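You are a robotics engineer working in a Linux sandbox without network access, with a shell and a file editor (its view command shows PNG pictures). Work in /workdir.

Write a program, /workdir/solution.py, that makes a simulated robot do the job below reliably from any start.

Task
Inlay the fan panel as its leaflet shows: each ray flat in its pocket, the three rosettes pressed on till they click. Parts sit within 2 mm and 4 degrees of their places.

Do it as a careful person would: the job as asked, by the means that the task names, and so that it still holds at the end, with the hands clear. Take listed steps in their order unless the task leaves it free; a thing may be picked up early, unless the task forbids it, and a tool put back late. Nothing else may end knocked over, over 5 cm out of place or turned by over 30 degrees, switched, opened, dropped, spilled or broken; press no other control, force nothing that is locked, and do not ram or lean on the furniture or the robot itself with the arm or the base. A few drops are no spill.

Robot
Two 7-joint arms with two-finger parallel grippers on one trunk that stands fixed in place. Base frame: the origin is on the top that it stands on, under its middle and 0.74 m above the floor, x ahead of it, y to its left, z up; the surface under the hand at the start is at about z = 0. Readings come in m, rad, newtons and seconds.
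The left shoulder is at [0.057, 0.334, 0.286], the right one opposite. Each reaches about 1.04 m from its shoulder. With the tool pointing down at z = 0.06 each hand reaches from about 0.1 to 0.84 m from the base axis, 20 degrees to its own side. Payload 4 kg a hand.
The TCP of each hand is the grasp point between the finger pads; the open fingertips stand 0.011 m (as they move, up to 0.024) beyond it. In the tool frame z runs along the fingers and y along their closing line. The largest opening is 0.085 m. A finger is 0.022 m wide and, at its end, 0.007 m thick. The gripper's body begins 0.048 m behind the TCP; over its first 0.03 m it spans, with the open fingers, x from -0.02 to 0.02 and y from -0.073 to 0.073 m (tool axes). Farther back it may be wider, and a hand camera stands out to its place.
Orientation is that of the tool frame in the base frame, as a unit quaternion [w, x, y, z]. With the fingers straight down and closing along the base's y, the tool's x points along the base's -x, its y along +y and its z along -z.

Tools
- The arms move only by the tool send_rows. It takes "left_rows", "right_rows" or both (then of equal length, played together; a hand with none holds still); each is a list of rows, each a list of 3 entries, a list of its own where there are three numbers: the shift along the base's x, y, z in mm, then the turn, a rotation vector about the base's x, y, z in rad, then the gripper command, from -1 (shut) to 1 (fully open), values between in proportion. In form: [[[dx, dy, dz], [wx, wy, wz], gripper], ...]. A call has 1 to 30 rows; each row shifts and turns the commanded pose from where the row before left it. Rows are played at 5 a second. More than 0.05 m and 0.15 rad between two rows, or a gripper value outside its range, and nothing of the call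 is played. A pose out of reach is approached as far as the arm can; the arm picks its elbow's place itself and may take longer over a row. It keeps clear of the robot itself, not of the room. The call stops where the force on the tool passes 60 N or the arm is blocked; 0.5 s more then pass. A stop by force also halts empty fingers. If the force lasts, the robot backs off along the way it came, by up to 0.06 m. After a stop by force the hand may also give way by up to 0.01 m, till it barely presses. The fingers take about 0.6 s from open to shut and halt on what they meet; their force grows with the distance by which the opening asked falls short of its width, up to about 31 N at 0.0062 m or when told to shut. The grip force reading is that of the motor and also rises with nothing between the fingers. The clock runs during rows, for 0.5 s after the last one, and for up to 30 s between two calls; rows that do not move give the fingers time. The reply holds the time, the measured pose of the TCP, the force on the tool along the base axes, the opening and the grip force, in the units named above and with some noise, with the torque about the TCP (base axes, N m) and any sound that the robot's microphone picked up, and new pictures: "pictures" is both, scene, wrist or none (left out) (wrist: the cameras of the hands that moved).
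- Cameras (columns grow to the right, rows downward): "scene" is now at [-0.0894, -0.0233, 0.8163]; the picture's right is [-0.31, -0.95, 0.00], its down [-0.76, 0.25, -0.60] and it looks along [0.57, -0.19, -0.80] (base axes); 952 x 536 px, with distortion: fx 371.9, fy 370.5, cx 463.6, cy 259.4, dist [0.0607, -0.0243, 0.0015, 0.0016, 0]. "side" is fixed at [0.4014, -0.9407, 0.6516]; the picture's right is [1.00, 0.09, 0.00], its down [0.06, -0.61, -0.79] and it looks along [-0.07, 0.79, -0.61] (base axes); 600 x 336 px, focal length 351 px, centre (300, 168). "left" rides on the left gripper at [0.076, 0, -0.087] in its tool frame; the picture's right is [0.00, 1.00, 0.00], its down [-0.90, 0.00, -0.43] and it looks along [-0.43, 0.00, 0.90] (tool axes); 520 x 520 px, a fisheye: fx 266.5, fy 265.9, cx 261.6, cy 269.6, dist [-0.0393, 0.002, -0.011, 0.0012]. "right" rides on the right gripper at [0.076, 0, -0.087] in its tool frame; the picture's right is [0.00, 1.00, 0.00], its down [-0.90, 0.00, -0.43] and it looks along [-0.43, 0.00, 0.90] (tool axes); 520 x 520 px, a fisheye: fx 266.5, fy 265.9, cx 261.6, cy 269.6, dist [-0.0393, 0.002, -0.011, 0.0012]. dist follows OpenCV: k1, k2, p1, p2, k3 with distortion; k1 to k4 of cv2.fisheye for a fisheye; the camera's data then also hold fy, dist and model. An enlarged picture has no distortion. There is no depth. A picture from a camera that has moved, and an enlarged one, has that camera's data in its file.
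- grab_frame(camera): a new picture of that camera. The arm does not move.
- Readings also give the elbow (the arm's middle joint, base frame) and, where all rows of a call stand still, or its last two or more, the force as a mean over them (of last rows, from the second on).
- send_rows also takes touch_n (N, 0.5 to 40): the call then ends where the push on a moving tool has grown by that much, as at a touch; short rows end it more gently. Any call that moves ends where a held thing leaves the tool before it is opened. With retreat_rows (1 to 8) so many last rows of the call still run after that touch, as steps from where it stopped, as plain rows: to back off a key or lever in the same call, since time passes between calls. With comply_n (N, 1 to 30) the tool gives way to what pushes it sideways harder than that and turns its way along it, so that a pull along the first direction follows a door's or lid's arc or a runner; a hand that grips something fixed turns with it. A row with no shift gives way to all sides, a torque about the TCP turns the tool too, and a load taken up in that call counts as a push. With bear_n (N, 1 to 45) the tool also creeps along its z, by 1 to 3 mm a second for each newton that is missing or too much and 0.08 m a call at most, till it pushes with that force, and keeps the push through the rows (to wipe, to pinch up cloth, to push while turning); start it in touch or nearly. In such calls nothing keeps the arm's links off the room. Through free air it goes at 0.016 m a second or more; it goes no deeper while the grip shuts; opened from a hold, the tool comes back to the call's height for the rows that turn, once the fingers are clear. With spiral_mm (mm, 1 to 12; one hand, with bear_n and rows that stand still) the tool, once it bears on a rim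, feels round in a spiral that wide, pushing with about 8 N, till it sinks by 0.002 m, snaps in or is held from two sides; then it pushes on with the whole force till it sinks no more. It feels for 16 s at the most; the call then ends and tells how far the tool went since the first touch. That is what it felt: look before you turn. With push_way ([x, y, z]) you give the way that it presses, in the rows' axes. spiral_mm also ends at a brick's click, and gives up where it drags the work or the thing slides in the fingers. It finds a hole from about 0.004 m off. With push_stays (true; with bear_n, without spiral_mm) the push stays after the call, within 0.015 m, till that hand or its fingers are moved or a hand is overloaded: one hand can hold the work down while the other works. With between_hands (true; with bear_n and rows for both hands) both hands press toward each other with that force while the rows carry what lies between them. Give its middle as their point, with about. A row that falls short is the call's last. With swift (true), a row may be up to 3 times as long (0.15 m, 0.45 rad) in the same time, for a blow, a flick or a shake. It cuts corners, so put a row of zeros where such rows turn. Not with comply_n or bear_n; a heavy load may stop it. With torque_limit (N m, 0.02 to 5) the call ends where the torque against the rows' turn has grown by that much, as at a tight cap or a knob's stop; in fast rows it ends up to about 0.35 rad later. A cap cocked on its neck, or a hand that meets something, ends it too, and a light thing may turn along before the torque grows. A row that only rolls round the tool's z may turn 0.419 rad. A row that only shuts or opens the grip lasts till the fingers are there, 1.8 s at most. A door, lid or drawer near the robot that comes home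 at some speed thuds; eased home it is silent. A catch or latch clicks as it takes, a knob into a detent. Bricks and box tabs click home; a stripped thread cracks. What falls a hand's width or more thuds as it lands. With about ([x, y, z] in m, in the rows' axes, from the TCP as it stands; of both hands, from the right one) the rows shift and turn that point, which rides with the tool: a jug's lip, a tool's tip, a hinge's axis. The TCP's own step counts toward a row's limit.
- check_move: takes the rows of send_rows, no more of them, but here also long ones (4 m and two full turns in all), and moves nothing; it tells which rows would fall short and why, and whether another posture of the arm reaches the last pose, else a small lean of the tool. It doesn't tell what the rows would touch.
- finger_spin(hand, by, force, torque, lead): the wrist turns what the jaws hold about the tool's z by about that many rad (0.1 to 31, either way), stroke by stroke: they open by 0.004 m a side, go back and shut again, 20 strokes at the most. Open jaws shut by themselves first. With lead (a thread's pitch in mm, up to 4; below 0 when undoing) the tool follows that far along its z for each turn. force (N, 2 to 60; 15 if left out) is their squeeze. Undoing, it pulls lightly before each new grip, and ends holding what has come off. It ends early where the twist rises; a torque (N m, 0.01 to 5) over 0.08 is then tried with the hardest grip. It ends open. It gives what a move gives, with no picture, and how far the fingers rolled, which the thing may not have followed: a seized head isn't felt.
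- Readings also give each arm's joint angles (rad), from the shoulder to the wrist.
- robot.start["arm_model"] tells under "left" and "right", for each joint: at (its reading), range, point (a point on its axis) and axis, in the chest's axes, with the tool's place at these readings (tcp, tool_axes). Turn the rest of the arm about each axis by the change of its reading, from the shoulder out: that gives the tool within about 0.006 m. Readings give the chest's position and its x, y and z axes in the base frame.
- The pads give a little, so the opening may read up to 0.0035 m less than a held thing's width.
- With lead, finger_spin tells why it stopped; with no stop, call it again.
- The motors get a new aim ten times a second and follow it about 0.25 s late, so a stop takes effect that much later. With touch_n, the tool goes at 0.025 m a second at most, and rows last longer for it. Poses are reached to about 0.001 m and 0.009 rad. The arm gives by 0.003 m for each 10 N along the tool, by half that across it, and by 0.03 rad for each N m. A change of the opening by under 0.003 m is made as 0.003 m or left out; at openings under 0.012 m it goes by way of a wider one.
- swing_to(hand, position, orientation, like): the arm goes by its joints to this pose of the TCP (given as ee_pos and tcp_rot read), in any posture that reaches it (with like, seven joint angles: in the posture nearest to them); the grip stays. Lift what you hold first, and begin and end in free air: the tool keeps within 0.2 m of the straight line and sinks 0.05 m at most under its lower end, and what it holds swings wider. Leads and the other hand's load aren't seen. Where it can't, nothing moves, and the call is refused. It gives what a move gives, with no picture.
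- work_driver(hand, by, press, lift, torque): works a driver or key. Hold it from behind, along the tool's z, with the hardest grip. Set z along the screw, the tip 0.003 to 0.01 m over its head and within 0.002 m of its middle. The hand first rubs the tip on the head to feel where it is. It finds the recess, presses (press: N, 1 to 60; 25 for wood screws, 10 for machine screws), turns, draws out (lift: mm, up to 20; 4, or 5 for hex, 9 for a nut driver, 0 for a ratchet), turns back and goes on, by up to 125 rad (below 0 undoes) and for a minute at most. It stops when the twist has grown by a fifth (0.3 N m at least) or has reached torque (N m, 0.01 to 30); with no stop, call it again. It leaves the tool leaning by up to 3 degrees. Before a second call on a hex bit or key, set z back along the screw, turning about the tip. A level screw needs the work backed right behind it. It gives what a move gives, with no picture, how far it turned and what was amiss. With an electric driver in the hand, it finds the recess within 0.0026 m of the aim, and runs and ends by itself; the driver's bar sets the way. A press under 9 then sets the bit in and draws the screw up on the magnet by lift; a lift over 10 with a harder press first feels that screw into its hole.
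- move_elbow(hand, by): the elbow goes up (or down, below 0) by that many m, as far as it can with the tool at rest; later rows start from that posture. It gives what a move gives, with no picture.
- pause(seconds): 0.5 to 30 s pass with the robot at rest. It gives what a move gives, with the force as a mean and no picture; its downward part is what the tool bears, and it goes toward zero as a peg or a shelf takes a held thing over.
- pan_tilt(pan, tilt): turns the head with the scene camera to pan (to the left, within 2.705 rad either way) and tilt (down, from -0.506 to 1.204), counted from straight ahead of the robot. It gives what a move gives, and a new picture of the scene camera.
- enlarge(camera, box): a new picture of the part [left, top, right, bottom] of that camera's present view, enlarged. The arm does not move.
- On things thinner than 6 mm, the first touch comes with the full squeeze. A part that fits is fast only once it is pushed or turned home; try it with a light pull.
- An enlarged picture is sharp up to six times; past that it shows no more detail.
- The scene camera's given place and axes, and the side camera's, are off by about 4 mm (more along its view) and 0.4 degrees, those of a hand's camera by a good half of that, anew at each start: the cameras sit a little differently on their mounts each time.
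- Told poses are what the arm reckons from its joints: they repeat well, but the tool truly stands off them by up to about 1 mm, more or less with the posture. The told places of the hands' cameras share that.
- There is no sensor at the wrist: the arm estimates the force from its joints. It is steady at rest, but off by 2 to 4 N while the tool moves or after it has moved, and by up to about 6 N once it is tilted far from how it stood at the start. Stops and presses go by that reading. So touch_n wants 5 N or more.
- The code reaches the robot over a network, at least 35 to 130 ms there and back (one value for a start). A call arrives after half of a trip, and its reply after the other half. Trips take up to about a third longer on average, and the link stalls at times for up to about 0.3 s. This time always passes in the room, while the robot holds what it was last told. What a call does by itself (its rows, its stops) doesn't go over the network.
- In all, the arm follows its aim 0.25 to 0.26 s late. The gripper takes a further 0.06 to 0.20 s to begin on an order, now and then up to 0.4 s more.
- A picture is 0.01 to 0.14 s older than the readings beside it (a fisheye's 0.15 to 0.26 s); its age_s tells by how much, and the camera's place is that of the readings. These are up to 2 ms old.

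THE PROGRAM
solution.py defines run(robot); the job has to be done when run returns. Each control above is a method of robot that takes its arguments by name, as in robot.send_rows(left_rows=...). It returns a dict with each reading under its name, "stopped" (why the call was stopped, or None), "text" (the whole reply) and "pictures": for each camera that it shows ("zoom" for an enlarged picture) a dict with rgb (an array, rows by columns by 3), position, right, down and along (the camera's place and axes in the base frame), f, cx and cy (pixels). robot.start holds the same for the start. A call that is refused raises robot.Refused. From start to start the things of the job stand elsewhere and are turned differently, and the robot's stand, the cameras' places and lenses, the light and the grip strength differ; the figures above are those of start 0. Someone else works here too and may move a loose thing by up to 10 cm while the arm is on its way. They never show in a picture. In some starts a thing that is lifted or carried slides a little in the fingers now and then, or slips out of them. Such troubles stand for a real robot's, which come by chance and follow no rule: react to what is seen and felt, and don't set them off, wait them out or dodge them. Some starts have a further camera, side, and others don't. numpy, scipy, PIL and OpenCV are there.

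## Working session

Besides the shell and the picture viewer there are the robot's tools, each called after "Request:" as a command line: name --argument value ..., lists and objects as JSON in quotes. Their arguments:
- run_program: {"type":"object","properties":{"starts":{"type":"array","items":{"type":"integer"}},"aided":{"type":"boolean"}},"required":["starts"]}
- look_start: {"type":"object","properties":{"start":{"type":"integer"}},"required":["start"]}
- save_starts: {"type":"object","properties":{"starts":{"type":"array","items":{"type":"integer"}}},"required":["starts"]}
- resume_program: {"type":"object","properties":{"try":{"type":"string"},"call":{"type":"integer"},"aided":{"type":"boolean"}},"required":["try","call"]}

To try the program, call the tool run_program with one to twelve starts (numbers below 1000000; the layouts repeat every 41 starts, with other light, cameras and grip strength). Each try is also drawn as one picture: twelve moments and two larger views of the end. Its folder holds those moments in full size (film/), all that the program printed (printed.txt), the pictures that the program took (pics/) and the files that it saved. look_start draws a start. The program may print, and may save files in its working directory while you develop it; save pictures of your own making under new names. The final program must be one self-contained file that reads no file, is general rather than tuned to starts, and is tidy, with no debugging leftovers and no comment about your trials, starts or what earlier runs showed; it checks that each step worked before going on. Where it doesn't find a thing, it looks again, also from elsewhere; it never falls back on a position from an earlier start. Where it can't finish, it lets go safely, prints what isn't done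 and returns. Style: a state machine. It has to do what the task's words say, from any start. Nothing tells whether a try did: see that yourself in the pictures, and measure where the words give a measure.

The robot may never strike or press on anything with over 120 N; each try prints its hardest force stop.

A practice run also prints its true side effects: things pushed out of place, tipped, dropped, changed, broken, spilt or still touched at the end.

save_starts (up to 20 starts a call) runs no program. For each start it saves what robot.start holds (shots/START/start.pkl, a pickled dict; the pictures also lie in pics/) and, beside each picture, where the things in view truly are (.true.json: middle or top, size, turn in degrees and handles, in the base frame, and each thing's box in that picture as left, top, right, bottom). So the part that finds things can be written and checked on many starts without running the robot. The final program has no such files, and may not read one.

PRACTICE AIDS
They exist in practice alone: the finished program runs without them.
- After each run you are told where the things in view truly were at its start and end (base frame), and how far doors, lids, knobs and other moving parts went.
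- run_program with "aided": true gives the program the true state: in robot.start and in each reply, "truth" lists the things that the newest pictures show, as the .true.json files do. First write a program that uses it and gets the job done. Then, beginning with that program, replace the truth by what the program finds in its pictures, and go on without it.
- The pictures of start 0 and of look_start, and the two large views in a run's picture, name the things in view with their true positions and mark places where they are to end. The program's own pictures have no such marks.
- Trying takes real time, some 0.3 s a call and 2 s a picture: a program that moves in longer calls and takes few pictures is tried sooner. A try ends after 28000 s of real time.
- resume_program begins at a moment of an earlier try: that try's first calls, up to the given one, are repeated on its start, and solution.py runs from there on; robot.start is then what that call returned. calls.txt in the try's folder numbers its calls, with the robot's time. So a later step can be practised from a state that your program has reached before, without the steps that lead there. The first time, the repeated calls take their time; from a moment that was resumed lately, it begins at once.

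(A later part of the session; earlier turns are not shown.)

View /workdir/runs/053_start217/film.png

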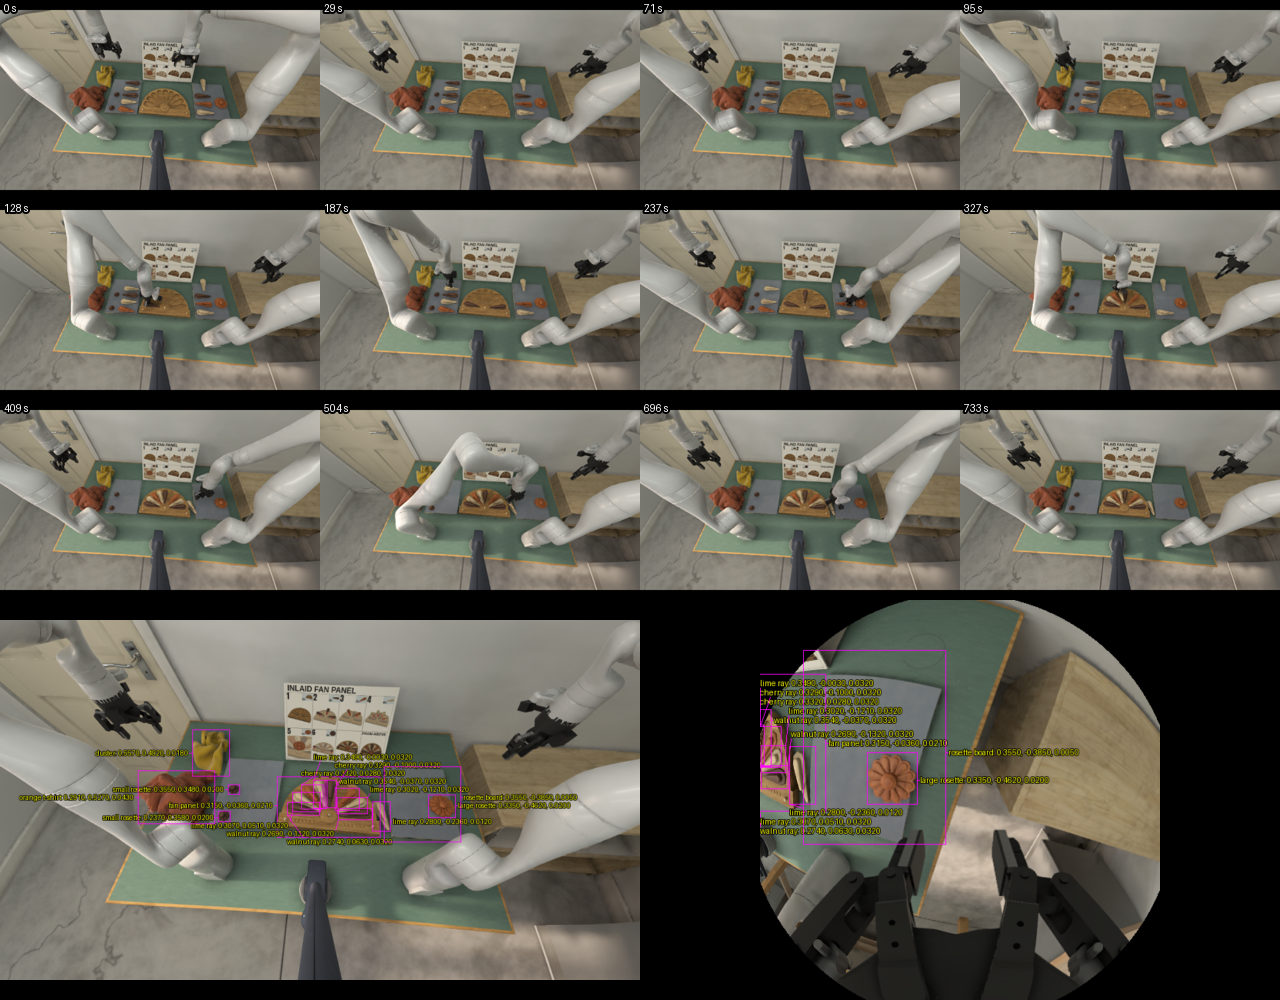

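```bash
cd /workdir; sed -n 1,520p main.py
```

```text
"""Inlay the fan panel: nine rays into their pockets, then three rosettes onto their pegs.

Everything is found with the hand cameras, by fitting the known shapes to the edges in a picture.
A held part and the panel are measured from the same camera place, so that the errors of arm and
camera cancel where it counts. Lengths are in mm, angles in rad, poses are 4 x 4 matrices.
"""
from contextlib import suppress
from dataclasses import dataclass
from functools import partial
from itertools import product

import cv2
import numpy as np
from numpy.linalg import inv, norm
from scipy.optimize import least_squares, linear_sum_assignment
from scipy.spatial.transform import Rotation


# ------------------------------------------------------------------ geometry

def frame(shift=(0, 0, 0), turn=(0, 0, 0)):
    pose = np.eye(4)
    pose[:3, :3] = Rotation.from_rotvec(turn).as_matrix()
    pose[:3, 3] = shift
    return pose


def level(x=0, y=0, z=0, yaw=0):
    return frame((x, y, z), (0, 0, yaw))


def raised(pose, by):
    return level(z=by) @ pose


def put(pose, points):
    return np.asarray(points, float) @ pose[:3, :3].T + pose[:3, 3]


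def turn_of(pose):
    return Rotation.from_matrix(pose[:3, :3]).as_rotvec()


def yaw_of(pose):
    return np.arctan2(pose[1, 0], pose[0, 0])


def tilt_of(pose):
    return np.arccos(np.clip(pose[2, 2], -1, 1))


def toppled(pose):
    return tilt_of(pose) > np.radians(35)


def wrap(angle, period=2 * np.pi):
    return (angle + period / 2) % period - period / 2


def gap(a, b):
    """Distance and angle between two poses."""
    between = inv(a) @ b
    return norm(between[:3, 3]), norm(turn_of(between))


def blend(a, b, share):
    """The pose that lies this share of the way from a to b."""
    between = inv(a) @ b
    return a @ frame(share * between[:3, 3], share * turn_of(between))


def circle(x, y, radius, count=32):
    angles = np.arange(count) * 2 * np.pi / count
    return np.c_[x + radius * np.cos(angles), y + radius * np.sin(angles)]


def mirrored(half):
    """Anticlockwise outline from its lower half, given from the left end to the right end."""
    half = np.array(half, float)
    return np.vstack([half, half[-2:0:-1] * (1, -1)])


def inset(outline, by):
    side = np.roll(outline, -1, 0) - outline
    after = side[:, ::-1] * (-1, 1) / norm(side, axis=1, keepdims=True)
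    before = np.roll(after, 1, 0)
    return outline + by * (after + before) / (1 + (after * before).sum(1, keepdims=True))


def layers(*rings):
    """Corners of a convex solid from its (outline, height) rings."""
    return np.vstack([np.c_[outline, np.full(len(outline), z)] for outline, z in rings])


def block(xs, ys, zs):
    return np.array([(x, y, z) for x in np.linspace(*xs, 3) for y in np.linspace(*ys, 3) for z in zs])


def along_sides(corners, counts):
    """Points and directions along a closed line, so many on each of its sides."""
    sides = np.roll(corners, -1, 0) - corners
    index = np.repeat(np.arange(len(corners)), counts)
    share = (np.arange(len(index)) - (np.cumsum(counts) - counts)[index] + 0.5) / counts[index]
    return corners[index] + share[:, None] * sides[index], sides[index]


ANY, DARKER_INSIDE, NEW_MATERIAL = range(3)     # what marks an edge in a picture
EDGE = np.dtype([("point", float, 3), ("direction", float, 3), ("kind", int), ("wall", float), ("weight", float),
                 ("hue", float, 2), ("hue_range", float)])


def edge_samples(points, directions, kind, wall=0.0, weight=1.0, hue=np.nan, hue_range=1.0):
    """Points on an edge; wall is the height of a face that rises from it to a second edge, hue that of its body."""
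    samples = np.zeros(len(points), EDGE)
    for name, value in zip(EDGE.names, (points, directions, kind, wall, weight, hue, hue_range)):
        samples[name] = value
    return samples


# ------------------------------------------------------------------ the kit

DOWN = np.diag([-1.0, 1.0, -1.0, 1.0])      # the tool pointing down, at no yaw
FINGERTIP = np.array([(-11, 0, 24), (11, 0, 24)], float)      # its corners when shut, in the tool's frame
LEANS = (0, 5, -5, 10, -10, 15, -15, 20, -20, 26, -26, 32, 38, 44)      # degrees; the camera rises with them
PINCH_SLACK = np.radians(25)                # by this much the fingers themselves turn a rim that they pinch
LAY_ROLL = np.radians(48)                   # a pinched part that leans so far falls onto its underside
PART_HEIGHT = 23.0
BOARD_TOP, POCKET_FLOOR, PANEL_TOP, HUB_TOP, PEG_HEIGHT = 9.0, 20.0, 27.0, 32.0, 10.0


def tips_at(tool, x, z):
    """The tool, shifted till its shut fingertips stand over (x, 0) and reach down to z."""
    tips = put(tool, FINGERTIP)
    return frame((x - tips[:, 0].mean(), -tips[:, 1].mean(), z - tips[:, 2].min())) @ tool


@dataclass(eq=False)
class Shape:
    """A part in its own frame, whose origin is the middle of its underside."""
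    name: str
    outline: np.ndarray
    body: list              # convex solids
    wall: float             # the height of the body's upright side
    handle: np.ndarray      # the ridge or boss that the fingers take
    width: float            # of the handle where it is taken
    shoulder: float         # the height down to which the fingertips may go
    entry: float            # how far over its home it first meets the panel
    petals: int             # 1 for a ray
    topple: float           # its tilt where it lies on handle and rim
    hue_range: float        # how far sheen and shade shift the hue over its face

    @property
    def half_width(self):
        return self.outline[:, 1].max()

    def edges(self, view, pose):
        """Samples of the silhouettes of body and handle."""
        solids = self.body + [self.handle]
        covered = view.cover([put(pose, solid) for solid in solids])
        from_top = put(inv(pose), view.pose[:3, 3])[2] > 0
        hue = view.median(view.hues, self.face(pose))
        found = []
        for solid in solids:
            pixels = view.pixels(put(pose, solid))
            hull = cv2.convexHull(pixels.astype(np.float32), returnPoints=False)[:, 0]
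            lengths = norm(np.roll(pixels[hull], -1, 0) - pixels[hull], axis=1)
            points, directions = along_sides(solid[hull], np.ceil(lengths / 5).astype(int).clip(0, 150))
            at, outward = view.across(pose, points, directions)
            outer = view.pick(covered, at + 2.5 * outward) == 0
            samples = edge_samples(points, directions, np.where(outer, NEW_MATERIAL, ANY),
                                   (self.wall - points[:, 2]).clip(0), np.where(outer, 1.0, 0.4), hue, self.hue_range)
            found.append(samples[points[:, 2] > self.shoulder + 4 if solid is self.handle and from_top else outer])
        return np.concatenate(found)

    def solids(self, pose):
        return [put(pose, solid) for solid in self.body + [self.handle]]

    def face(self, pose):
        """Spots all over the part's face."""
        return put(pose, layers(*[(self.outline * share, 10) for share in (0.2, 0.35, 0.5, 0.65, 0.8)]))

    def lowest(self, pose):
        return np.vstack(self.solids(pose))[:, 2].min()

    def resting(self, pose):
        """The ways in which the part may rest about this pose: upright first, then toppled to each side."""
        middle = (0, 0, PART_HEIGHT / 3)
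        axes = circle(0, 0, self.topple, 2 if self.petals == 1 else 8)
        for x, y in [(0, 0), *axes]:
            turned = level(yaw=yaw_of(pose)) @ frame(turn=(x, y, 0))
            shift = put(pose, middle) - put(turned, middle)
            yield level(*shift[:2], self.lowest(pose) - self.lowest(turned)) @ turned

    def apart(self, pose, other):
        """The most by which the outline at one pose stands beside that at another, seen from above."""
        rim = layers((self.outline, 0))
        return norm((put(pose, rim) - put(other, rim))[:, :2], axis=1).max()

    def grips(self):
        """(lean in degrees, pose of the tool in the part's frame) for each way to take the handle.

        The fingers stand in line with a rosette's petals: set askew, they would turn it as they press.
        """
        for heading, lean in product(np.linspace(0, 2 * np.pi, max(self.petals, 2), endpoint=False), LEANS):
            tool = level(yaw=heading) @ frame(turn=(0, np.radians(lean), 0)) @ DOWN
            along = 0 if self.petals > 1 else np.clip(18 + 50 * tool[0, 2], 18, 36)
            yield lean, tips_at(tool, along, self.shoulder)


def ray_shape():
    outline = mirrored([(-62.5, 0), (-57.95, -5.36), (36.35, -21.97), (54.6, -17.1), (62.5, 0)])
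    plate = layers((inset(outline, 1.2), 0), (outline, 2), (outline, 10), (inset(outline, 1.6), 12))
    ridge = layers(*[(circle(x, 0, radius - less, 12), z) for x, radius in ((-21.5, 5.5), (38.2, 10.5))
                     for z, less in ((12, 0), (20.3, 0), (22, 0.4), (PART_HEIGHT, 3))])
    return Shape("ray", outline, [plate], 10, ridge, width=20, shoulder=12.5, entry=PANEL_TOP - POCKET_FLOOR,
                 petals=1, topple=np.radians(136), hue_range=0.1)


def rosette_shape(name, petals, radii, boss, topple):
    angles = np.linspace(-1, 1, 9) * np.pi / petals
    radii = np.r_[radii[:0:-1], radii]
    rims = [np.c_[radii * np.cos(angles + turn), radii * np.sin(angles + turn)]
            for turn in np.arange(petals) * 2 * np.pi / petals]
    wedges = [np.vstack([rim, np.roll(rim[[0, -1]], 1, 0) * -0.2]) for rim in rims]
    knob = layers(*[(circle(0, 0, boss * share), z)
                    for z, share in ((4.5, 1), (17.6, 1), (21, 0.72), (PART_HEIGHT, 0.35))])
    return Shape(name, np.vstack(rims), [layers((wedge, 0), (wedge, 4.5)) for wedge in wedges], 4.5, knob,
                 width=2 * boss, shoulder=9.0, entry=PEG_HEIGHT, petals=petals, topple=np.radians(topple),
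                 hue_range=0.2)


RAY = ray_shape()
LARGE = rosette_shape("large rosette", 12, [47.1, 46.7, 45.5, 43.6, 41.5], boss=15.0, topple=155)
SMALL = rosette_shape("small rosette", 8, [21.15, 20.95, 20.4, 19.6, 18.6], boss=9.6, topple=128)

# The panel's frame has its origin on the table under the hub; the fan opens toward +y.
POCKET_ANGLES = np.radians(np.arange(10, 180, 20))
POCKET = mirrored([(36.44, 0), (41.38, -5.84), (136.11, -22.51), (154.61, -17.49), (162.8, 0)])
PANEL_OUTLINE = np.vstack([circle(0, 0, 176, 120)[:61], [(-184, 0), (-184, -52), (184, -52), (184, 0)]])
PANEL_MIDDLE = (0, 60, PANEL_TOP)
PANEL_BORDER = layers((circle(0, 0, 169, 120)[2:59], PANEL_TOP))        # bare oak between pockets and rim


def rim_samples(corners, kind):
    lengths = norm(np.roll(corners, -1, 0) - corners, axis=1)
    return edge_samples(*along_sides(corners, np.ceil(lengths / 3).astype(int)), kind)


POCKET_RIMS = [rim_samples(put(level(yaw=angle), layers((POCKET, PANEL_TOP))), DARKER_INSIDE)
               for angle in POCKET_ANGLES]
HUB_RIM = rim_samples(layers((circle(0, 0, 30, 48), HUB_TOP)), ANY)
PANEL_RIM = rim_samples(layers((PANEL_OUTLINE, PANEL_TOP)), NEW_MATERIAL)


def panel_edges(view, pose, inlaid=()):
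    """Samples of the rims of hub and pockets and of the panel's silhouette, where no inlaid part hides them."""
    rim = PANEL_RIM.copy()
    facing = np.cross(rim["direction"], put(inv(pose), view.pose[:3, 3]) - rim["point"])[:, 2] < 0
    rim["point"][facing, 2], rim["wall"][facing] = 0, PANEL_TOP
    samples = np.concatenate(POCKET_RIMS + [HUB_RIM, rim])
    hidden = view.cover([solid for place in inlaid for solid in place.shape.solids(pose @ place.pose)], margin=2)
    return samples[view.pick(hidden, view.pixels(put(pose, samples["point"]))) == 0]


@dataclass(eq=False)
class Place:
    """Where a part belongs, in the panel's frame."""
    name: str
    step: int               # in the leaflet
    shape: Shape
    wood: str
    pose: np.ndarray
    filled: bool = False
    attempts: int = 0

    def poses(self, panel):
        """The poses of the part at home, one for each petal that may point along the panel."""
        petals = self.shape.petals
        return [panel @ self.pose @ level(yaw=2 * np.pi * k / petals) for k in range(petals)]

    def miss(self, panel, pose):
        """How far a part at this pose is from home: sideways, upward, and its angle."""
        home = min(self.poses(panel), key=lambda home: gap(home, pose)[1])
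        off = inv(home) @ pose
        return norm(off[:2, 3]), off[2, 3], norm(turn_of(off))


def leaflet_places():
    woods = "walnut lime cherry lime walnut lime cherry lime walnut".split()
    steps = {"walnut": 2, "cherry": 3, "lime": 4}
    places = [Place(f"{wood} ray in pocket {k + 1}", steps[wood], RAY, wood,
                    level(yaw=angle) @ level(99.7, 0, POCKET_FLOOR))
              for k, (wood, angle) in enumerate(zip(woods, POCKET_ANGLES))]
    places.append(Place("large rosette", 5, LARGE, "cherry", level(0, 0, HUB_TOP)))
    places += [Place(f"{side} small rosette", 6, SMALL, "walnut", level(x, -27, PANEL_TOP))
               for side, x in (("right", 158), ("left", -158))]
    return places


@dataclass(eq=False)
class Part:
    shape: Shape
    wood: str
    pose: np.ndarray
    support: float = 0.0    # the share of its outline that the picture bore out
    missed: bool = False    # whether the fingers failed to take its handle

    def pinches(self, bed):
        """For a toppled part: (lean, tool at its raised rim, tool that lays it on the bed) for each way."""
        rim = put(self.pose, layers((self.shape.outline, self.shape.wall / 2)))
        top = rim[rim[:, 2].argmax()]
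        at_top = level(*top, np.arctan2(-self.pose[0, 2], self.pose[1, 2]))     # the handle faces its +y
        along = -put(inv(at_top), self.pose[:3, 3])[0]
        overhang = tilt_of(self.pose) - np.pi / 2
        roll = overhang - np.clip(overhang, -PINCH_SLACK, PINCH_SLACK)
        across, height = self.shape.half_width * np.array([1 - 2 * np.sin(LAY_ROLL), 2 * np.cos(LAY_ROLL)])
        for heading, lean, end in product((0, np.pi), (0, 10, -10, 20), (0, np.pi)):
            tool = level(yaw=heading) @ frame(turn=(0, np.radians(lean), 0)) @ DOWN @ level(z=-12)
            yield (lean, at_top @ frame(turn=(-roll, 0, 0)) @ tool,
                   bed @ level(yaw=end) @ frame((along, across, height), (LAY_ROLL, 0, 0)) @ tool)


# ------------------------------------------------------------------ seeing

# Tones (log green, log red/green, log green/blue), counted from that of the oak panel.
TONES = {"walnut": (-0.7, 0.04, -0.28), "cherry": (-0.35, 0.25, -0.03), "lime": (0.24, -0.12, -0.22),
         "oak": (-0.1, 0.0, 0.0), "shaded oak": (-0.7, 0.05, 0.08), "table": (-0.2, -0.41, -0.28),
         "board": (-0.05, -0.28, -0.5), "paper": (0.5, -0.17, -0.36), "grey": (-1.0, -0.19, -0.39),
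         "yellow": (0.1, 0.0, 0.7)}
TONE_SPREAD = (0.35, 0.06, 0.1)
WOODS = {"walnut": ["walnut"], "cherry": ["cherry"], "lime": ["lime", "paper"]}     # bright light bleaches lime
OPPONENT = np.array([[0.3, 0.5, 0.2], [1.2, -1.2, 0], [0.5, 0.5, -1.0]], np.float32)
NUDGES = [frame(nudge[:3], nudge[3:]) for nudge in 1e-4 * np.eye(6)]
CELL = 3.0                                  # mm for each cell of a view from above


def tones(rgb):
    logs = np.log(np.asarray(rgb, np.float32) + 4)
    return np.stack([logs[..., 1], logs[..., 0] - logs[..., 1], logs[..., 1] - logs[..., 2]], -1)


def unlikeness(seen, material):
    return (((seen - TONES[material]) / TONE_SPREAD) ** 2).sum(-1)


def likeness(rgb, oak):
    """For each material, how likely it is that the colours show it."""
    seen = tones(rgb) - oak
    misfit = np.array([unlikeness(seen, material) for material in TONES])
    weights = np.exp((misfit.min(0) - misfit) / 2)
    return dict(zip(TONES, (weights / weights.sum(0)).astype(np.float32)))


def camera_pose(picture):
    axes = np.array([picture["right"], picture["down"], picture["along"]], float).T
    return frame(1000 * np.array(picture["position"]), Rotation.from_matrix(axes).as_rotvec())


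def project(lens, points):
    """Pixels of points that are given in the camera's frame."""
    flat = points[..., :2] / np.maximum(points[..., 2:], 1.0)
    if lens.get("model") == "fisheye":
        radius = np.maximum(norm(flat, axis=-1, keepdims=True), 1e-9)
        angle = np.arctan(radius).clip(0, 1.25)
        flat = flat / radius * angle * np.polyval([*lens["dist"][::-1], 1], angle ** 2)
    return flat * (lens["f"], lens.get("fy", lens["f"])) + (lens["cx"], lens["cy"])


def gripper_solids(tool, opening):
    """Blocks that hold the fingers and their links at this opening."""
    half = opening / 2
    tip = 24 - 52.5 * (1 - np.sqrt(1 - ((half - 4.8) / 57.15) ** 2))
    blocks = [block((-12, 12), (half - 1, half + 8), (tip - 40, tip + 1)),
              block((-9, 9), (half, half + 15), (tip - 40, tip - 3)),
              block((-15, 15), (half - 1, half + 22), (tip - 52, tip - 32)),
              block((-21, 21), (half / 2 + 5, half / 2 + 28), (-75, tip - 47)),
              block((-21, 21), (half / 2 + 28, half / 2 + 52), (-75, tip - 47)),
              block((-30, 38), (0, 45), (-90, -66))]
    blocks += [corners * (1, -1, 1) for corners in blocks]
    return [put(tool, corners) for corners in blocks]


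class View:
    """A picture of a hand camera, with what is known to stand in the way masked out."""

    def __init__(self, picture, hand):
        self.lens = picture
        self.rgb = np.ascontiguousarray(picture["rgb"])
        self.told = camera_pose(picture)
        self.pose = self.told @ hand.camera_error
        self.inverse = inv(self.pose)
        self.colours = cv2.GaussianBlur(self.rgb.astype(np.float32) @ OPPONENT.T, (0, 0), 0.8)
        self.hues = cv2.GaussianBlur(np.ascontiguousarray(tones(self.rgb)[..., 1:]), (0, 0), 1.1)
        height, width = self.rgb.shape[:2]
        self.clear = np.zeros((height, width), np.uint8)
        self.clear[4:-4, 4:-4] = 1
        if picture.get("model") == "fisheye":
            rows, columns = np.ogrid[:height, :width]
            self.clear[np.hypot(columns - picture["cx"], rows - picture["cy"]) > 0.93 * picture["f"]] = 0
        self.hide(gripper_solids(hand.pose, hand.opening))

    def pixels(self, points):
        return project(self.lens, put(self.inverse, points))

    def pick(self, image, pixels):
        """The image's values at these pixels; 0 outside of it."""
        height, width = image.shape[:2]
        columns, rows = np.rint(pixels).astype(int).T
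        inside = (columns >= 0) & (columns < width) & (rows >= 0) & (rows < height)
        return image[rows.clip(0, height - 1), columns.clip(0, width - 1)] * inside

    def median(self, image, points):
        """The image's median over those of the points that are in sight; NaN if they are too few."""
        pixels = self.pixels(points)
        columns, rows = np.rint(pixels[self.pick(self.clear, pixels) > 0]).astype(int).T
        return np.median(image[rows, columns], 0) if len(rows) >= 5 else np.full(image.shape[2], np.nan)

    def cover(self, solids, margin=0):
        """A mask of the convex solids, grown by so many pixels."""
        mask = np.zeros_like(self.clear)
        for solid in solids:
            hull = cv2.convexHull(np.rint(self.pixels(solid).clip(-4000, 4000) * 4).astype(np.int32))
            cv2.fillConvexPoly(mask, hull, 1, shift=2)
        return cv2.dilate(mask, np.ones((2 * margin + 1,) * 2, np.uint8))

    def hide(self, solids):
        self.clear[self.cover(solids, margin=3) > 0] = 0

    def across(self, pose, points, directions):
        """Where points of a line appear, and the line's normal there."""
        at = self.pixels(put(pose, points))
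        step = directions / norm(directions, axis=1, keepdims=True) * 0.05
        tangent = self.pixels(put(pose, points + step)) - at
        return at, tangent[:, ::-1] * (1, -1) / (norm(tangent, axis=1, keepdims=True) + 1e-12)

    @staticmethod
    def profiles(image, at, normal, offsets):
        """The image's values along each normal, at each of the offsets."""
        tangent = normal[:, ::-1] * (-1, 1)
        grid = (at[:, None, None] + offsets[:, None, None] * normal[:, None, None]
                + np.arange(-2, 3)[:, None] * tangent[:, None, None]).reshape(len(at), -1, 2)
        return cv2.remap(image, grid.astype(np.float32), None, cv2.INTER_CUBIC,
                         borderMode=cv2.BORDER_REPLICATE).reshape(len(at), len(offsets), 5, -1).mean(2)

    def slopes(self, image, at, normal, offsets):
        """The image's change along each normal, at each of the offsets."""
        profile = self.profiles(image, at, normal, np.r_[offsets[0] - 0.5, offsets, offsets[-1] + 0.5])
        return profile[:, 2:] - profile[:, :-2]

    def seek(self, pose, samples, reach):
        """The samples in sight, how each shifts with the pose, and the offset and strength of its edge."""
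        at, normal = self.across(pose, samples["point"], samples["direction"])
        seen = self.pick(self.clear, at) > 0
        samples, at, normal = samples[seen], at[seen], normal[seen]
        if len(samples) < 25:
            return None
        offsets = np.arange(-reach - 0.5, reach + 0.51, 0.5)
        kind = samples["kind"][:, None]
        slope = self.slopes(self.colours, at, normal, offsets)
        size = np.where(kind == DARKER_INSIDE, (-slope[..., 0]).clip(0), norm(slope, axis=2))
        wall_top = self.pixels(put(pose, samples["point"] + samples["wall"][:, None] * (0, 0, 1)))
        hue, second = (norm(self.slopes(self.hues, line, normal, offsets), axis=2) for line in (at, wall_top))
        within = self.profiles(self.hues, at, normal, offsets - 2.5)
        no_wall = ((at - wall_top) * normal).sum(1, keepdims=True) < 2
        foreign = norm(within - samples["hue"][:, None], axis=2) / samples["hue_range"][:, None]
        parting = (hue + np.minimum(second, 2 * hue)) / (1 + np.nan_to_num(foreign * no_wall) ** 4)
        merit = np.where(kind == NEW_MATERIAL, np.sqrt(size) * parting, size)
        before, peak, after = size[:, :-2], size[:, 1:-1], size[:, 2:]
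        merit = merit[:, 1:-1] * (peak > before) * (peak >= after) * np.exp(-0.5 * (offsets[1:-1] / reach) ** 2)
        best = np.arange(len(at)), merit.argmax(1)
        fine = 0.25 * (before - after)[best] / np.minimum((before - 2 * peak + after)[best], -1e-6)
        real = (merit[best] > 0) & ((kind[:, 0] != NEW_MATERIAL) | (hue[:, 1:-1][best] > 0.012))
        shifts = [((self.pixels(put(pose @ nudge, samples["point"])) - at) * normal).sum(1) / 1e-4 for nudge in NUDGES]
        return samples, np.stack(shifts, 1), offsets[1:-1][best[1]] + fine.clip(-0.5, 0.5), peak[best] * real

    def from_above(self, z):
        """The picture laid on the level z: colours, where they count, and each cell's place."""
        span = np.arange(-1.05, 1.05, CELL / (self.pose[2, 3] - z)) * (self.pose[2, 3] - z)
        xs, ys = np.meshgrid(span + self.pose[0, 3], span + self.pose[1, 3])
        places = np.stack([xs, ys, np.full_like(xs, z)], -1)
        grid = self.pixels(places).astype(np.float32)
        rgb = cv2.remap(cv2.GaussianBlur(self.rgb, (0, 0), 0.7), grid, None, cv2.INTER_LINEAR)
        return rgb, cv2.remap(self.clear, grid, None, cv2.INTER_NEAREST).astype(np.float32), places


def fit(views, edges, start, spread, reaches):
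    """Move a pose till its edges lie on the pictures', held to the start by the spread of each axis.

    Gives the pose and the share of the visible outline that has an edge under it, in the worst view.
    """
    pose, support = start, 0.0
    prior = np.diag(1 / np.square(spread, dtype=float))
    for reach in reaches:
        found = [view.seek(pose, edges(view, pose), reach) for view in views]
        if None in found:
            return start, 0.0
        samples, slopes, offset, strength = map(np.concatenate, zip(*found))
        drift = inv(start) @ pose
        pull = prior @ np.r_[drift[:3, 3], turn_of(drift)]
        step = np.zeros(6)
        for scale in np.maximum(reach * np.array([1, 0.5, 0.3, 0.2, 0.2]), 0.4):
            weight = samples["weight"] * (strength / 8).clip(0, 1) / (1 + ((offset - slopes @ step) / scale) ** 2)
            weighted = slopes.T * weight / max(1.0, scale) ** 2
            step = np.linalg.solve(weighted @ slopes + prior, weighted @ offset - pull)
        pose = pose @ frame(step[:3], step[3:])
        support = min(np.average((np.abs(offset - slopes @ step) < 0.9 * len(views)) & (strength > 2.5),
                                 weights=samples["weight"] ** 3) for samples, slopes, offset, strength in found)
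    return pose, support


def best_of(fits):
    return max(fits, key=lambda fitted: fitted[1])


def either_way_up(fitter, shape, guess, spread):
    """The fit of a loose part; unless it plainly lies level, each way to rest is tried, and a tilt has to pay."""
    def merit(fitted):
        pose, support = fitted
        if toppled(pose) and (tilt_of(pose) > np.radians(160) or shape.lowest(pose) < -5):
            return -1.0
```

```bash
cd /workdir; sed -n 520,1020p main.py
```

```text
            return -1.0
        return support - np.clip(0.6 * tilt_of(pose) - 0.02, 0, 0.1)

    upright, *tumbled = shape.resting(guess)
    fits = [fitter(upright, np.multiply(spread, (1, 1, 1, 0.01, 0.01, 1)))]
    if fits[0][1] < 0.85 or toppled(guess):
        fits += [fitter(start, spread) for start in [guess] + [upright] * int(toppled(guess)) + tumbled]
    pose, support = max(fits, key=merit)
    return pose, support - 0.1 * toppled(pose)


def matches(mask, valid, outline, angles, cell, border):
    """For each cell, how well the outline set there encloses the mask, and at which of the angles."""
    half = int((norm(outline, axis=1).max() + border) / cell) + 2
    evidence = ((mask - 0.3) * valid).astype(np.float32)
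    best, turned = np.full(mask.shape, -1, np.float32), np.zeros(mask.shape)
    for angle in angles:
        corners = put(level(yaw=angle), layers((outline, 0)))[:, :2] / cell + half
        inside = cv2.fillPoly(np.zeros((2 * half + 1,) * 2, np.uint8), [np.rint(corners * 8).astype(np.int32)],
                              1, shift=3)
        distance = cv2.distanceTransform(1 - inside, cv2.DIST_L2, 3) * cell
        around = (distance > 0) & (distance <= border)
        score = cv2.filter2D(evidence, -1, inside / inside.sum() - around / around.sum(),
                             borderType=cv2.BORDER_CONSTANT)
        turned[score > best] = angle
        best = np.maximum(best, score)
    return best, turned


def fit_panel(view, guess, inlaid=(), spread=(10, 10, 0.1, 0.001, 0.001, 0.1), reaches=(6, 4, 2, 2)):
    """The panel's pose near the guess, and its support."""
    return fit([view], partial(panel_edges, inlaid=inlaid), guess, spread, reaches)


def fan_fits(view, guess, inlaid, *options):
    """Fits of the panel from starts that are whole pockets apart, the best first."""
    return sorted((fit_panel(view, guess @ level(yaw=np.radians(20 * pockets)), inlaid, *options)
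                   for pockets in range(-4, 5)), key=lambda fitted: -fitted[1])


def find_panel(view, inlaid):
    """The panel's pose wherever it lies in the view; None unless that tells one pocket from the next."""
    rgb, valid, places = (image[::2, ::2] for image in view.from_above(PANEL_TOP))
    warmth = tones(rgb)[..., 1:].sum(-1)
    wooden = np.clip((warmth - np.percentile(warmth[valid > 0], 15) - 0.2) / 0.15, 0, 1)
    score, turned = matches(wooden, valid, PANEL_OUTLINE - PANEL_MIDDLE[:2], np.radians(np.arange(0, 360, 4)),
                            2 * CELL, 16)
    cell = np.unravel_index(score.argmax(), score.shape)
    guess = level(*places[cell], turned[cell]) @ frame(np.negative(PANEL_MIDDLE))
    spread = (20, 20, 5, 0.01, 0.01, 0.1)
    near, _ = fit_panel(view, guess, inlaid, spread, (10, 8, 6, 4))
    (pose, support), *others = fan_fits(view, near, inlaid, spread)
    rival = max((rival for other, rival in others if gap(pose, other)[1] > 0.1), default=0.0)
    return pose if support > max(rival + 0.06, 0.75) else None


def find_leaflet(views, oak, panel):
    """The middle of the leaflet's foot, a wide edge beyond the panel that is pale on its far side, or None."""
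    kernel = np.zeros((int(LEAFLET_WIDTH / CELL) | 1, 19), np.float32)
    kernel[:, 11:] = 1 / kernel[:, 11:].size
    best, foot = 0.6, None
    for view in views:
        rgb, valid, places = view.from_above(0)
        masks = likeness(rgb, oak)
        pale = (masks["paper"] + masks["lime"] + masks["board"]) * valid
        behind, before = (cv2.filter2D(pale, -1, side, borderType=cv2.BORDER_CONSTANT)
                          for side in (kernel, kernel[:, ::-1].copy()))
        score = (behind - before) * (places[..., 0] > put(panel, PANEL_MIDDLE)[0])
        cell = np.unravel_index((score - places[..., 0] / 1000).argmax(), score.shape)
        if score[cell] > best:
            best, foot = score[cell], places[cell]
    return foot


def wood_at(view, shape, pose, oak):
    """The wood that the view shows on a part at this pose, or None."""
    seen = tones(view.median(view.rgb, shape.face(pose))) - oak
    misfit, wood = min((unlikeness(seen, look), wood) for wood, looks in WOODS.items() for look in looks)
    return wood if misfit < 12 else None


def amiss(view, place, panel, oak):
    """Whether the view plainly shows the bare panel at a place, or a wood that does not belong there."""
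    seen = tones(view.median(view.rgb, place.shape.face(panel @ place.pose))) - oak
    return any(unlikeness(seen, other) + 4 < unlikeness(seen, place.wood) for other in (*WOODS, "oak", "shaded oak"))


def outside(outline, pose, point):
    """How far a point lies outside of an outline at this pose; below 0 within it."""
    x, y, _ = put(inv(pose), point)
    return -cv2.pointPolygonTest(outline.astype(np.float32), (x, y), True)


def find_parts(view, kinds, oak, panel, inlaid):
    """The loose parts of these (shape, wood) kinds that a wide view shows."""
    rgb, valid, places = view.from_above(BOARD_TOP + 11)
    masks, parts = likeness(rgb, oak), []
    for shape, wood in kinds:
        angles = np.arange(0, 2 * np.pi, np.radians(6)) if shape is RAY else np.arange(4) * np.pi / 2 / shape.petals
        alike = [solid for place in inlaid if place.wood == wood for solid in place.shape.solids(panel @ place.pose)]
        taken = view.pick(view.cover(alike), view.pixels(places).reshape(-1, 2)).reshape(valid.shape)
        mask = sum(masks[look] for look in WOODS[wood])
        score, turned = matches(mask, valid * (1 - taken), shape.outline, angles, CELL, 10)
        for _ in range(8):
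            cell = np.unravel_index(score.argmax(), score.shape)
            if score[cell] < 0.4:
                break
            middle, eye = places[cell], view.pose[:3, 3]
            ground = PANEL_TOP if outside(PANEL_OUTLINE, panel, middle) < 0 else BOARD_TOP
            middle = middle + (eye - middle) * (ground - BOARD_TOP) / (eye[2] - middle[2])
            pose, support = either_way_up(partial(fit, [view], shape.edges, reaches=(6, 4, 3, 2, 2)), shape,
                                          level(*middle[:2], ground, turned[cell]), (10, 10, 4, 0.15, 0.1, 0.2))
            enough = 0.9 - score[cell] / 2 if shape is RAY else 0.7     # a ray's shaded side hardly shows
            if support > enough and wood_at(view, shape, pose, oak) == wood:
                parts.append(Part(shape, wood, pose, support))
            score[norm(places - places[cell], axis=-1) < 28] = -1
    return parts


def fit_part(views, shape, guess, spread):
    """Pose and support of a part near the guess in close views; other tilts are tried if need be."""
    scale = views[0].lens["f"] / put(views[0].inverse, guess[:3, 3])[2]
    reaches = [*np.rint(np.clip(scale * np.array([5, 3.5, 2, 1.2]), 3, 36)), 3, 2, 2]
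    best = best_of(fit(views, shape.edges, guess, spread, reaches[first:]) for first in (3, 0))
    for turn in np.kron(np.diag(np.minimum(spread[3:], (0.35, 0.15, 0.15))), [[1], [-1]]):
        if best[1] > 0.85:
            break
        start = guess @ frame((0, 0, 8), turn) @ level(z=-8)
        best = best_of([best, fit(views, shape.edges, start, spread, reaches)])
    return best


# ------------------------------------------------------------------ moving

WRIST = (0, 0, -310)                        # the wrist's centre in the tool's frame
WRIST_RANGE = (252, 718)                    # its distances from the shoulder that the elbow allows
LANE_X = 330.0                              # out of the shoulders' dead zones, short of the leaflet
LEAFLET_WIDTH, LEAFLET_HEIGHT, LEAFLET_DEPTH, LEAFLET_SLOPE = 420.0, 265.0, 195.0, 0.6
COLUMNS = np.array([(15, 0, 58, 130), (60, 330, 52, 330), (60, -330, 52, 330)])     # x, y, radius, height
HAND_BALLS = np.array([(0, 0, 5, 22), (0, 35, -45, 30), (0, -35, -45, 30), (76, 0, -90, 28),
                       (-58, 0, -100, 28), (45, 0, -155, 50), (0, 0, -150, 48), (0, 0, -230, 48),
                       (0, 0, -310, 58)], float)


def wrists_apart(a, b):
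    return norm(put(a, WRIST) - put(b, WRIST))


def clearance(tools, leaflet, load=None):
    """The least room between a hand at these poses, with its load, and the leaflet, wall and robot."""
    balls = HAND_BALLS if load is None else np.vstack([HAND_BALLS, np.c_[load, np.full(len(load), 5)]])
    x, y, z = np.concatenate([put(tool, balls[:, :3]) for tool in tools]).T
    rooms = [np.maximum(np.hypot(x - cx, y - cy) - radius, z - height) for cx, cy, radius, height in COLUMNS]
    if leaflet is not None:
        face = (leaflet[0] + LEAFLET_SLOPE * z - x) / np.hypot(1, LEAFLET_SLOPE)
        rooms.append(np.max([face, np.abs(y - leaflet[1]) - LEAFLET_WIDTH / 2, z - LEAFLET_HEIGHT], 0))
        rooms.append(leaflet[0] + LEAFLET_DEPTH - x)
    return (np.min(rooms, 0) - np.tile(balls[:, 3], len(tools))).min()


class Hand:
    """One arm with its gripper and camera."""

    def __init__(self, robot, name):
        self.robot, self.name = robot, name
        self.side = 1 if name == "left" else -1
        self.shoulder = np.array([60.0, 330.0 * self.side, 286.0])
        self.camera_error = np.eye(4)
        self.oak = None
        self.parked = False
        self.clicked = False
        self.shunned = []                   # poses that did not serve for the present part
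        self.tried = []                     # grips that have had a go at it
        self.grip = 1.0
        self.read(robot.start)
        self.aim = self.pose                # where the rows sent so far lead; the arm scatters about it
        self.lens = robot.start["pictures"].get(name) or robot.grab_frame(camera=name)["pictures"][name]
        self.mount = inv(self.pose) @ camera_pose(self.lens)
        self.first_view = View(self.lens, self)

    def read(self, reply):
        self.reply = reply
        self.clicked |= "snap" in str(reply.get("heard")) or "click" in str(reply.get("heard"))
        w, x, y, z = reply[f"{self.name}_tcp_rot"]
        self.pose = frame(1000 * np.array(reply[f"{self.name}_ee_pos"]), Rotation.from_quat((x, y, z, w)).as_rotvec())
        self.opening = 1000 * reply[f"{self.name}_grip_width"]
        self.push = reply[f"{self.name}_wrist_force"][2]
        joints, bearing = reply[f"{self.name}_joint angles"], self.bearing(self.pose)
        rough = bearing + self.side * (np.pi - joints[6])
        self.yaw = rough + wrap(self.split(self.pose)[1] - rough)
        self.twisted = abs(joints[0] + self.side * bearing) > 1.2

    @staticmethod
    def split(pose):
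        """A tool pose as its lean from straight down (a rotation vector) and its yaw."""
        axis = np.cross((0, 0, -1), pose[:3, 2])
        lean = axis / max(norm(axis), 1e-12) * np.arccos(np.clip(-pose[2, 2], -1, 1))
        return lean, yaw_of(frame(turn=-lean) @ pose @ DOWN)

    def bearing(self, pose):
        """The direction from the shoulder to the wrist, seen from above."""
        x, y, _ = put(pose, WRIST) - self.shoulder
        return np.arctan2(y, x)

    def winding(self, pose):
        """The yaw by which to reach a pose, and how far that winds the wrist from mid-range."""
        middle = self.bearing(pose) + np.pi * self.side
        wound = wrap(self.split(pose)[1] - middle)
        return middle + wound, abs(wound)

    def reaches(self, pose):
        return WRIST_RANGE[0] < norm(put(pose, WRIST) - self.shoulder) < WRIST_RANGE[1]

    def tries_at(self, pick):
        return sum(np.less(gap(pick, other), (12, 0.2)).all() for other in self.tried)

    def path(self, start, yaw, goals, step, swing=0.13):
        """Poses from the start through the goals, no more than step and swing apart, and the last yaw."""
        poses = []
        for goal in goals:
            (lean, _), (goal_lean, goal_yaw) = self.split(start), self.split(goal)
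            shift, turn = goal[:3, 3] - start[:3, 3], wrap(goal_yaw - yaw)
            if abs(turn) > 0.35 or norm(shift[:2]) > 100:
                turn = self.winding(goal)[0] - yaw
            count = int(max(norm(shift) / step, (abs(turn) + norm(goal_lean - lean)) / swing)) + 1
            poses += [frame(start[:3, 3] + share * shift, lean + share * (goal_lean - lean))
                      @ level(yaw=yaw + share * turn) @ DOWN for share in np.arange(1, count + 1) / count]
            start, yaw = goal, yaw + turn
        return poses, yaw

    def route(self, start, yaw, goal, leaflet, load=None):
        """Goals that lead to a pose: straight, or by way of the free lane where that has more room."""
        def in_lane(pose):
            return level(x=LANE_X - pose[0, 3]) @ pose

        def merit(goals):
            poses = self.path(start, yaw, goals, 30, 0.25)[0]
            return min(clearance(poses, leaflet, load), 20) - 10 * sum(not self.reaches(pose) for pose in poses)

        return max(([goal], [in_lane(start), goal], [in_lane(goal), goal], [in_lane(start), in_lane(goal), goal]),
                   key=lambda goals: merit(goals) - len(goals))

    def rows(self, poses):
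        return [[(after[:3, 3] - before[:3, 3]).tolist(), turn_of(after @ inv(before)).tolist(), self.grip]
                for before, after in zip([self.aim] + poses, poses)]

    def can_follow(self, goals):
        rows = self.rows(self.path(self.aim, self.yaw, goals, 400, 0.8)[0])
        try:
            return "fall short" not in self.robot.check_move(**{f"{self.name}_rows": rows})["text"]
        except self.robot.Refused:
            return False

    def send(self, poses, **options):
        """Play one row to each pose; tells whether all were played to their end."""
        self.parked = False
        self.read(self.robot.send_rows(**{f"{self.name}_rows": self.rows(poses)}, **options))
        if "left the tool" in str(self.reply["stopped"]):
            print(f"A part has slipped out of the {self.name} hand.")
        played = self.reply["stopped"] is None and "out of reach" not in self.reply["text"]
        self.aim = blend(poses[-1], self.pose, 0.35) if played and "bear_n" not in options else self.pose
        return played

    def move(self, *goals, step=35, **options):
        """Go through the goals and come to rest; tells whether the hand arrived."""
        poses = self.path(self.aim, self.yaw, goals, step)[0] + [goals[-1]]
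        legs = np.array_split(poses, len(poses) // 28 + 1)
        return all(self.send(list(leg), **options) for leg in legs) and gap(self.pose, goals[-1])[0] < 6

    def feel(self, goal, force, near=0.0):
        """Go toward the goal till something is touched; tells whether the hand came so near to it.

        The force reading is rough, so a touch farther off counts only if it is felt again on the same spot.
        """
        for _ in range(4):
            before = self.pose
            self.move(goal, step=4, touch_n=force)
            if gap(self.pose, goal)[0] < near or gap(self.pose, before)[0] < 1:
                break
        return gap(self.pose, goal)[0] < near

    def swing(self, pose):
        """Go to a pose by the joints, into the plain posture with the elbow up and a little outward."""
        x, y, z, w = Rotation.from_matrix(pose[:3, :3]).as_quat()
        bearing, yaw = self.bearing(pose), self.winding(pose)[0]
        like = [-self.side * bearing - 0.4, 0.4, -0.5, 1.5, 0, 1.3, np.pi - self.side * (yaw - bearing)]
        self.read(self.robot.swing_to(hand=self.name, position=(pose[:3, 3] / 1000).tolist(),
                                      orientation=[w, x, y, z], like=like))
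        self.aim = self.pose

    def open_to(self, opening):
        self.grip = float(np.clip(opening / 42.5 - 1, -1, 1))
        self.send([self.aim] * 3)

    def bear(self, force, **options):
        """Push down with this force, and keep pushing."""
        self.send([self.aim] * 5, bear_n=force, push_way=[0, 0, -1], **options)

    def ease(self):
        """Take back the push till the hand barely presses."""
        depth = self.pose[2, 3]
        for _ in range(5):
            if self.push < 3 or self.pose[2, 3] > depth + 0.7:
                break
            self.send([raised(self.aim, 0.28 * self.push)] * 3)
            self.aim = self.pose

    def wide_view(self):
        return View(self.robot.grab_frame(camera=self.name)["pictures"][self.name], self)

    def close_view(self, shape, pose, margin):
        """An enlarged view of a part at this pose."""
        rim = shape.outline * (1 + margin / norm(shape.outline, axis=1, keepdims=True))
        points = put(pose, layers((rim, 0), (rim * 0.8, PART_HEIGHT)))
        pixels = project(self.lens, put(inv(self.pose @ self.mount @ self.camera_error), points))
        size = np.array(self.lens["rgb"].shape[1::-1])
        low = np.clip(pixels.min(0), 0, size - 60)
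        high = np.clip(pixels.max(0), low + 50, size - 1)
        reply = self.robot.enlarge(camera=self.name, box=[int(value) for value in (*low, *high)])
        return View(reply["pictures"]["zoom"], self)


def calibrate(sightings):
    """The camera's error on its mount, and the panel's pose, from (told camera pose, panel in camera) pairs.

    The third value is the largest disagreement that is left between the sightings.
    """
    marks = layers((circle(0, 60, 110, 6), PANEL_TOP))
    first = sightings[0][0] @ sightings[0][1]

    def unpack(values):
        return frame(values[:3], values[3:6]), level(*values[6:8], 0, values[8])

    def misfit(values):
        error, panel = unpack(values)
        return np.concatenate([(put(told @ error @ seen, marks) - put(panel, marks)).ravel()
                               for told, seen in sightings] + [values[:6] * (0.6, 0.6, 0.3, 350, 350, 350)])

    solved = least_squares(misfit, np.r_[np.zeros(6), first[:2, 3], yaw_of(first)], x_scale="jac")
    return *unpack(solved.x), np.abs(solved.fun[:-6]).max()


# ------------------------------------------------------------------ the job

HOVER = 45.0                                # over a grip, for looking
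CARRY_Z = 62.0                              # a carried part's underside clears all that is inlaid
LOOK_Z, PARK_Z, SEARCH_Z = 240.0, 260.0, 300.0
MOST_RETRIES, MOST_ATTEMPTS, MOST_STEPS, MOST_COST = 3, 18, 1200, 100.0
LYING = (15, 15, 6, 0.3, 0.2, 0.3)          # how far a fit may move a part that lies loose
HELD = (6, 6, 4, 0.15, 0.15, 0.15)          # a rosette between the fingers
HELD_RAY = (6, 6, 4, 0.002, 0.004, 0.15)    # a ray, whose flat sides keep it from rolling
SLIPPED_RAY = (6, 6, 4, 0.002, 0.15, 0.15)  # and one that has pitched in the fingers


class Stuck(Exception):
    """The job can't go on."""


@dataclass(eq=False)
class Plan:
    hand: Hand
    part: Part
    place: Place
    grip: np.ndarray        # the tool in the part's frame
    cost: float
    petal: int = 0          # which of the place's poses the part is to take
    rest: object = None     # for a toppled part, the tool's pose that lays it down upright
    retries: int = 0        # how often the part has been brought to its place anew in this grip

    @property
    def pick(self):
        return self.part.pose @ self.grip

    @property
    def held(self):
        """The part's pose while it is in the fingers."""
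        return self.hand.pose @ inv(self.grip)

    def home(self, panel):
        return self.place.poses(panel)[self.petal]

    def touch(self, panel):
        """The tool's pose with its shut fingertips on the middle of the part at home."""
        return self.home(panel) @ tips_at(self.grip, 0, PART_HEIGHT)

    def ends(self, panel):
        """The tool's poses at the end of the move."""
        return [self.home(panel) @ self.grip, self.touch(panel)] if self.rest is None else [self.rest]


class Job:
    """The state machine: each state is a method that returns the next one, or None at the end."""

    def __init__(self, robot):
        self.robot = robot
        self.hands = [Hand(robot, "right"), Hand(robot, "left")]
        self.places = leaflet_places()
        self.panel = None
        self.leaflet = None
        self.loose = []
        self.beds = []                      # where parts have lain, so that there is room for one
        self.plan = None
        self.holding = False
        self.searches = 0

    def run(self):
        state = self.find_panel
        try:
            for _ in range(MOST_STEPS):
                state = state()
                if state is None:
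                    break
        except (Stuck, self.robot.Refused) as reason:
            print(f"Stopping: {reason}")
        self.let_go()
        missing = [place.name for place in self.places if not place.filled]
        print("Not done: " + ", ".join(missing) if missing else "The fan panel is inlaid.")

    # ---- helpers

    def travel(self, hand, goal, load=None):
        """Bring a hand to a pose, never lower on the way than at the higher end."""
        top = max(hand.pose[2, 3], goal[2, 3]) if load is not None else max(min(hand.pose[2, 3], 130), goal[2, 3], 105)
        return hand.move(*self.way(hand, hand.pose, hand.yaw, goal, min(top, 130), load))

    def way(self, hand, start, yaw, goal, floor, load=None):
        """Goals from a start to a pose that cross the table with the TCP at the floor's height or over.

        A load tilts while a leaning hand turns, so the way is raised by as much as its end would dip.
        """
        distance, angle = gap(start, goal)
        if distance < 25 and angle < 0.3:
            return [goal]
        up, over = (raised(pose, max(floor - pose[2, 3], 0)) for pose in (start, goal))
        across, dip = hand.route(up, yaw, over, self.leaflet, load), 0.0
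        if load is not None:
            dip = CARRY_Z - min(put(pose, load)[:, 2].min() for pose in hand.path(up, yaw, across, 400)[0])
        goals = [raised(pose, max(dip, 0)) for pose in [up] + across] + [goal]
        return [pose for before, pose in zip([start] + goals, goals) if max(gap(before, pose)) > 0.01]

    def look_pose(self, hand, x, y, z=LOOK_Z, yaw=0.0):
        """A pose from which the hand's camera looks down on (x, y), or as near to that as it reaches."""
        least = hand.side * hand.bearing(level(x, y) @ DOWN) + 0.5
        pose = level(x, y, z, hand.side * max(hand.side * yaw, least)) @ level(x=10) @ DOWN
        for _ in range(40):
            if hand.reaches(pose):
                break
            outward = (put(pose, WRIST) - hand.shoulder) * (1, 1, 0)
            pose = frame(outward / norm(outward) * (10 if norm(outward) < 400 else -10)) @ pose
        return pose

    def park(self, hand):
        """Take a hand out of the way, and set its arm right."""
        if hand.parked:
            return
        goal = level(400, 570 * hand.side, PARK_Z, np.clip(hand.yaw * hand.side, 1.3, 5.5) * hand.side) @ DOWN
        if not self.travel(hand, goal):
            hand.move(raised(hand.pose, PARK_Z - hand.pose[2, 3]))
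        with suppress(self.robot.Refused):
            hand.swing(goal)
        hand.parked = True

    def make_way_for(self, hand):
        for other in self.hands:
            if other is not hand:
                self.park(other)

    def inlaid(self):
        return [place for place in self.places if place.filled]

    def sight_panel(self, hand, in_the_way):
        """The panel's pose as the hand sees it past these solids, or None if it has gone from its place."""
        view = hand.wide_view()
        view.hide(in_the_way)
        panel, support = fit_panel(view, level(*self.panel[:2, 3], 0, yaw_of(self.panel)), self.inlaid())
        if support > 0.7:
            return panel
        askew = (10, 10, 1.5, 0.008, 0.008, 0.1)        # allows for a camera that stands a little off
        return panel if fit_panel(view, panel, self.inlaid(), askew, (2, 2))[1] > 0.8 else None

    def search_panel(self, hands):
        """Look for the panel from one place after another; gives the view that shows it."""
        for hand in hands:
            spots = [None] + [(x, y * hand.side) for y in (50, 220) for x in (330, 450)]
            for spot in spots:
                if spot is not None:
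                    self.make_way_for(hand)
                    self.travel(hand, self.look_pose(hand, *spot, SEARCH_Z, 0.4 * hand.side))
                view = hand.wide_view()
                view.hide(self.plan.part.shape.solids(self.plan.held) if self.holding else [])
                panel = find_panel(view, self.inlaid())
                if panel is not None:
                    self.panel = panel
                    return view
        raise Stuck("the panel is not to be seen")

    def wanted(self):
        """The empty places of the leaflet's present step."""
        empty = [place for place in self.places if not place.filled]
        return [place for place in empty if place.step == min(other.step for other in empty)]
```

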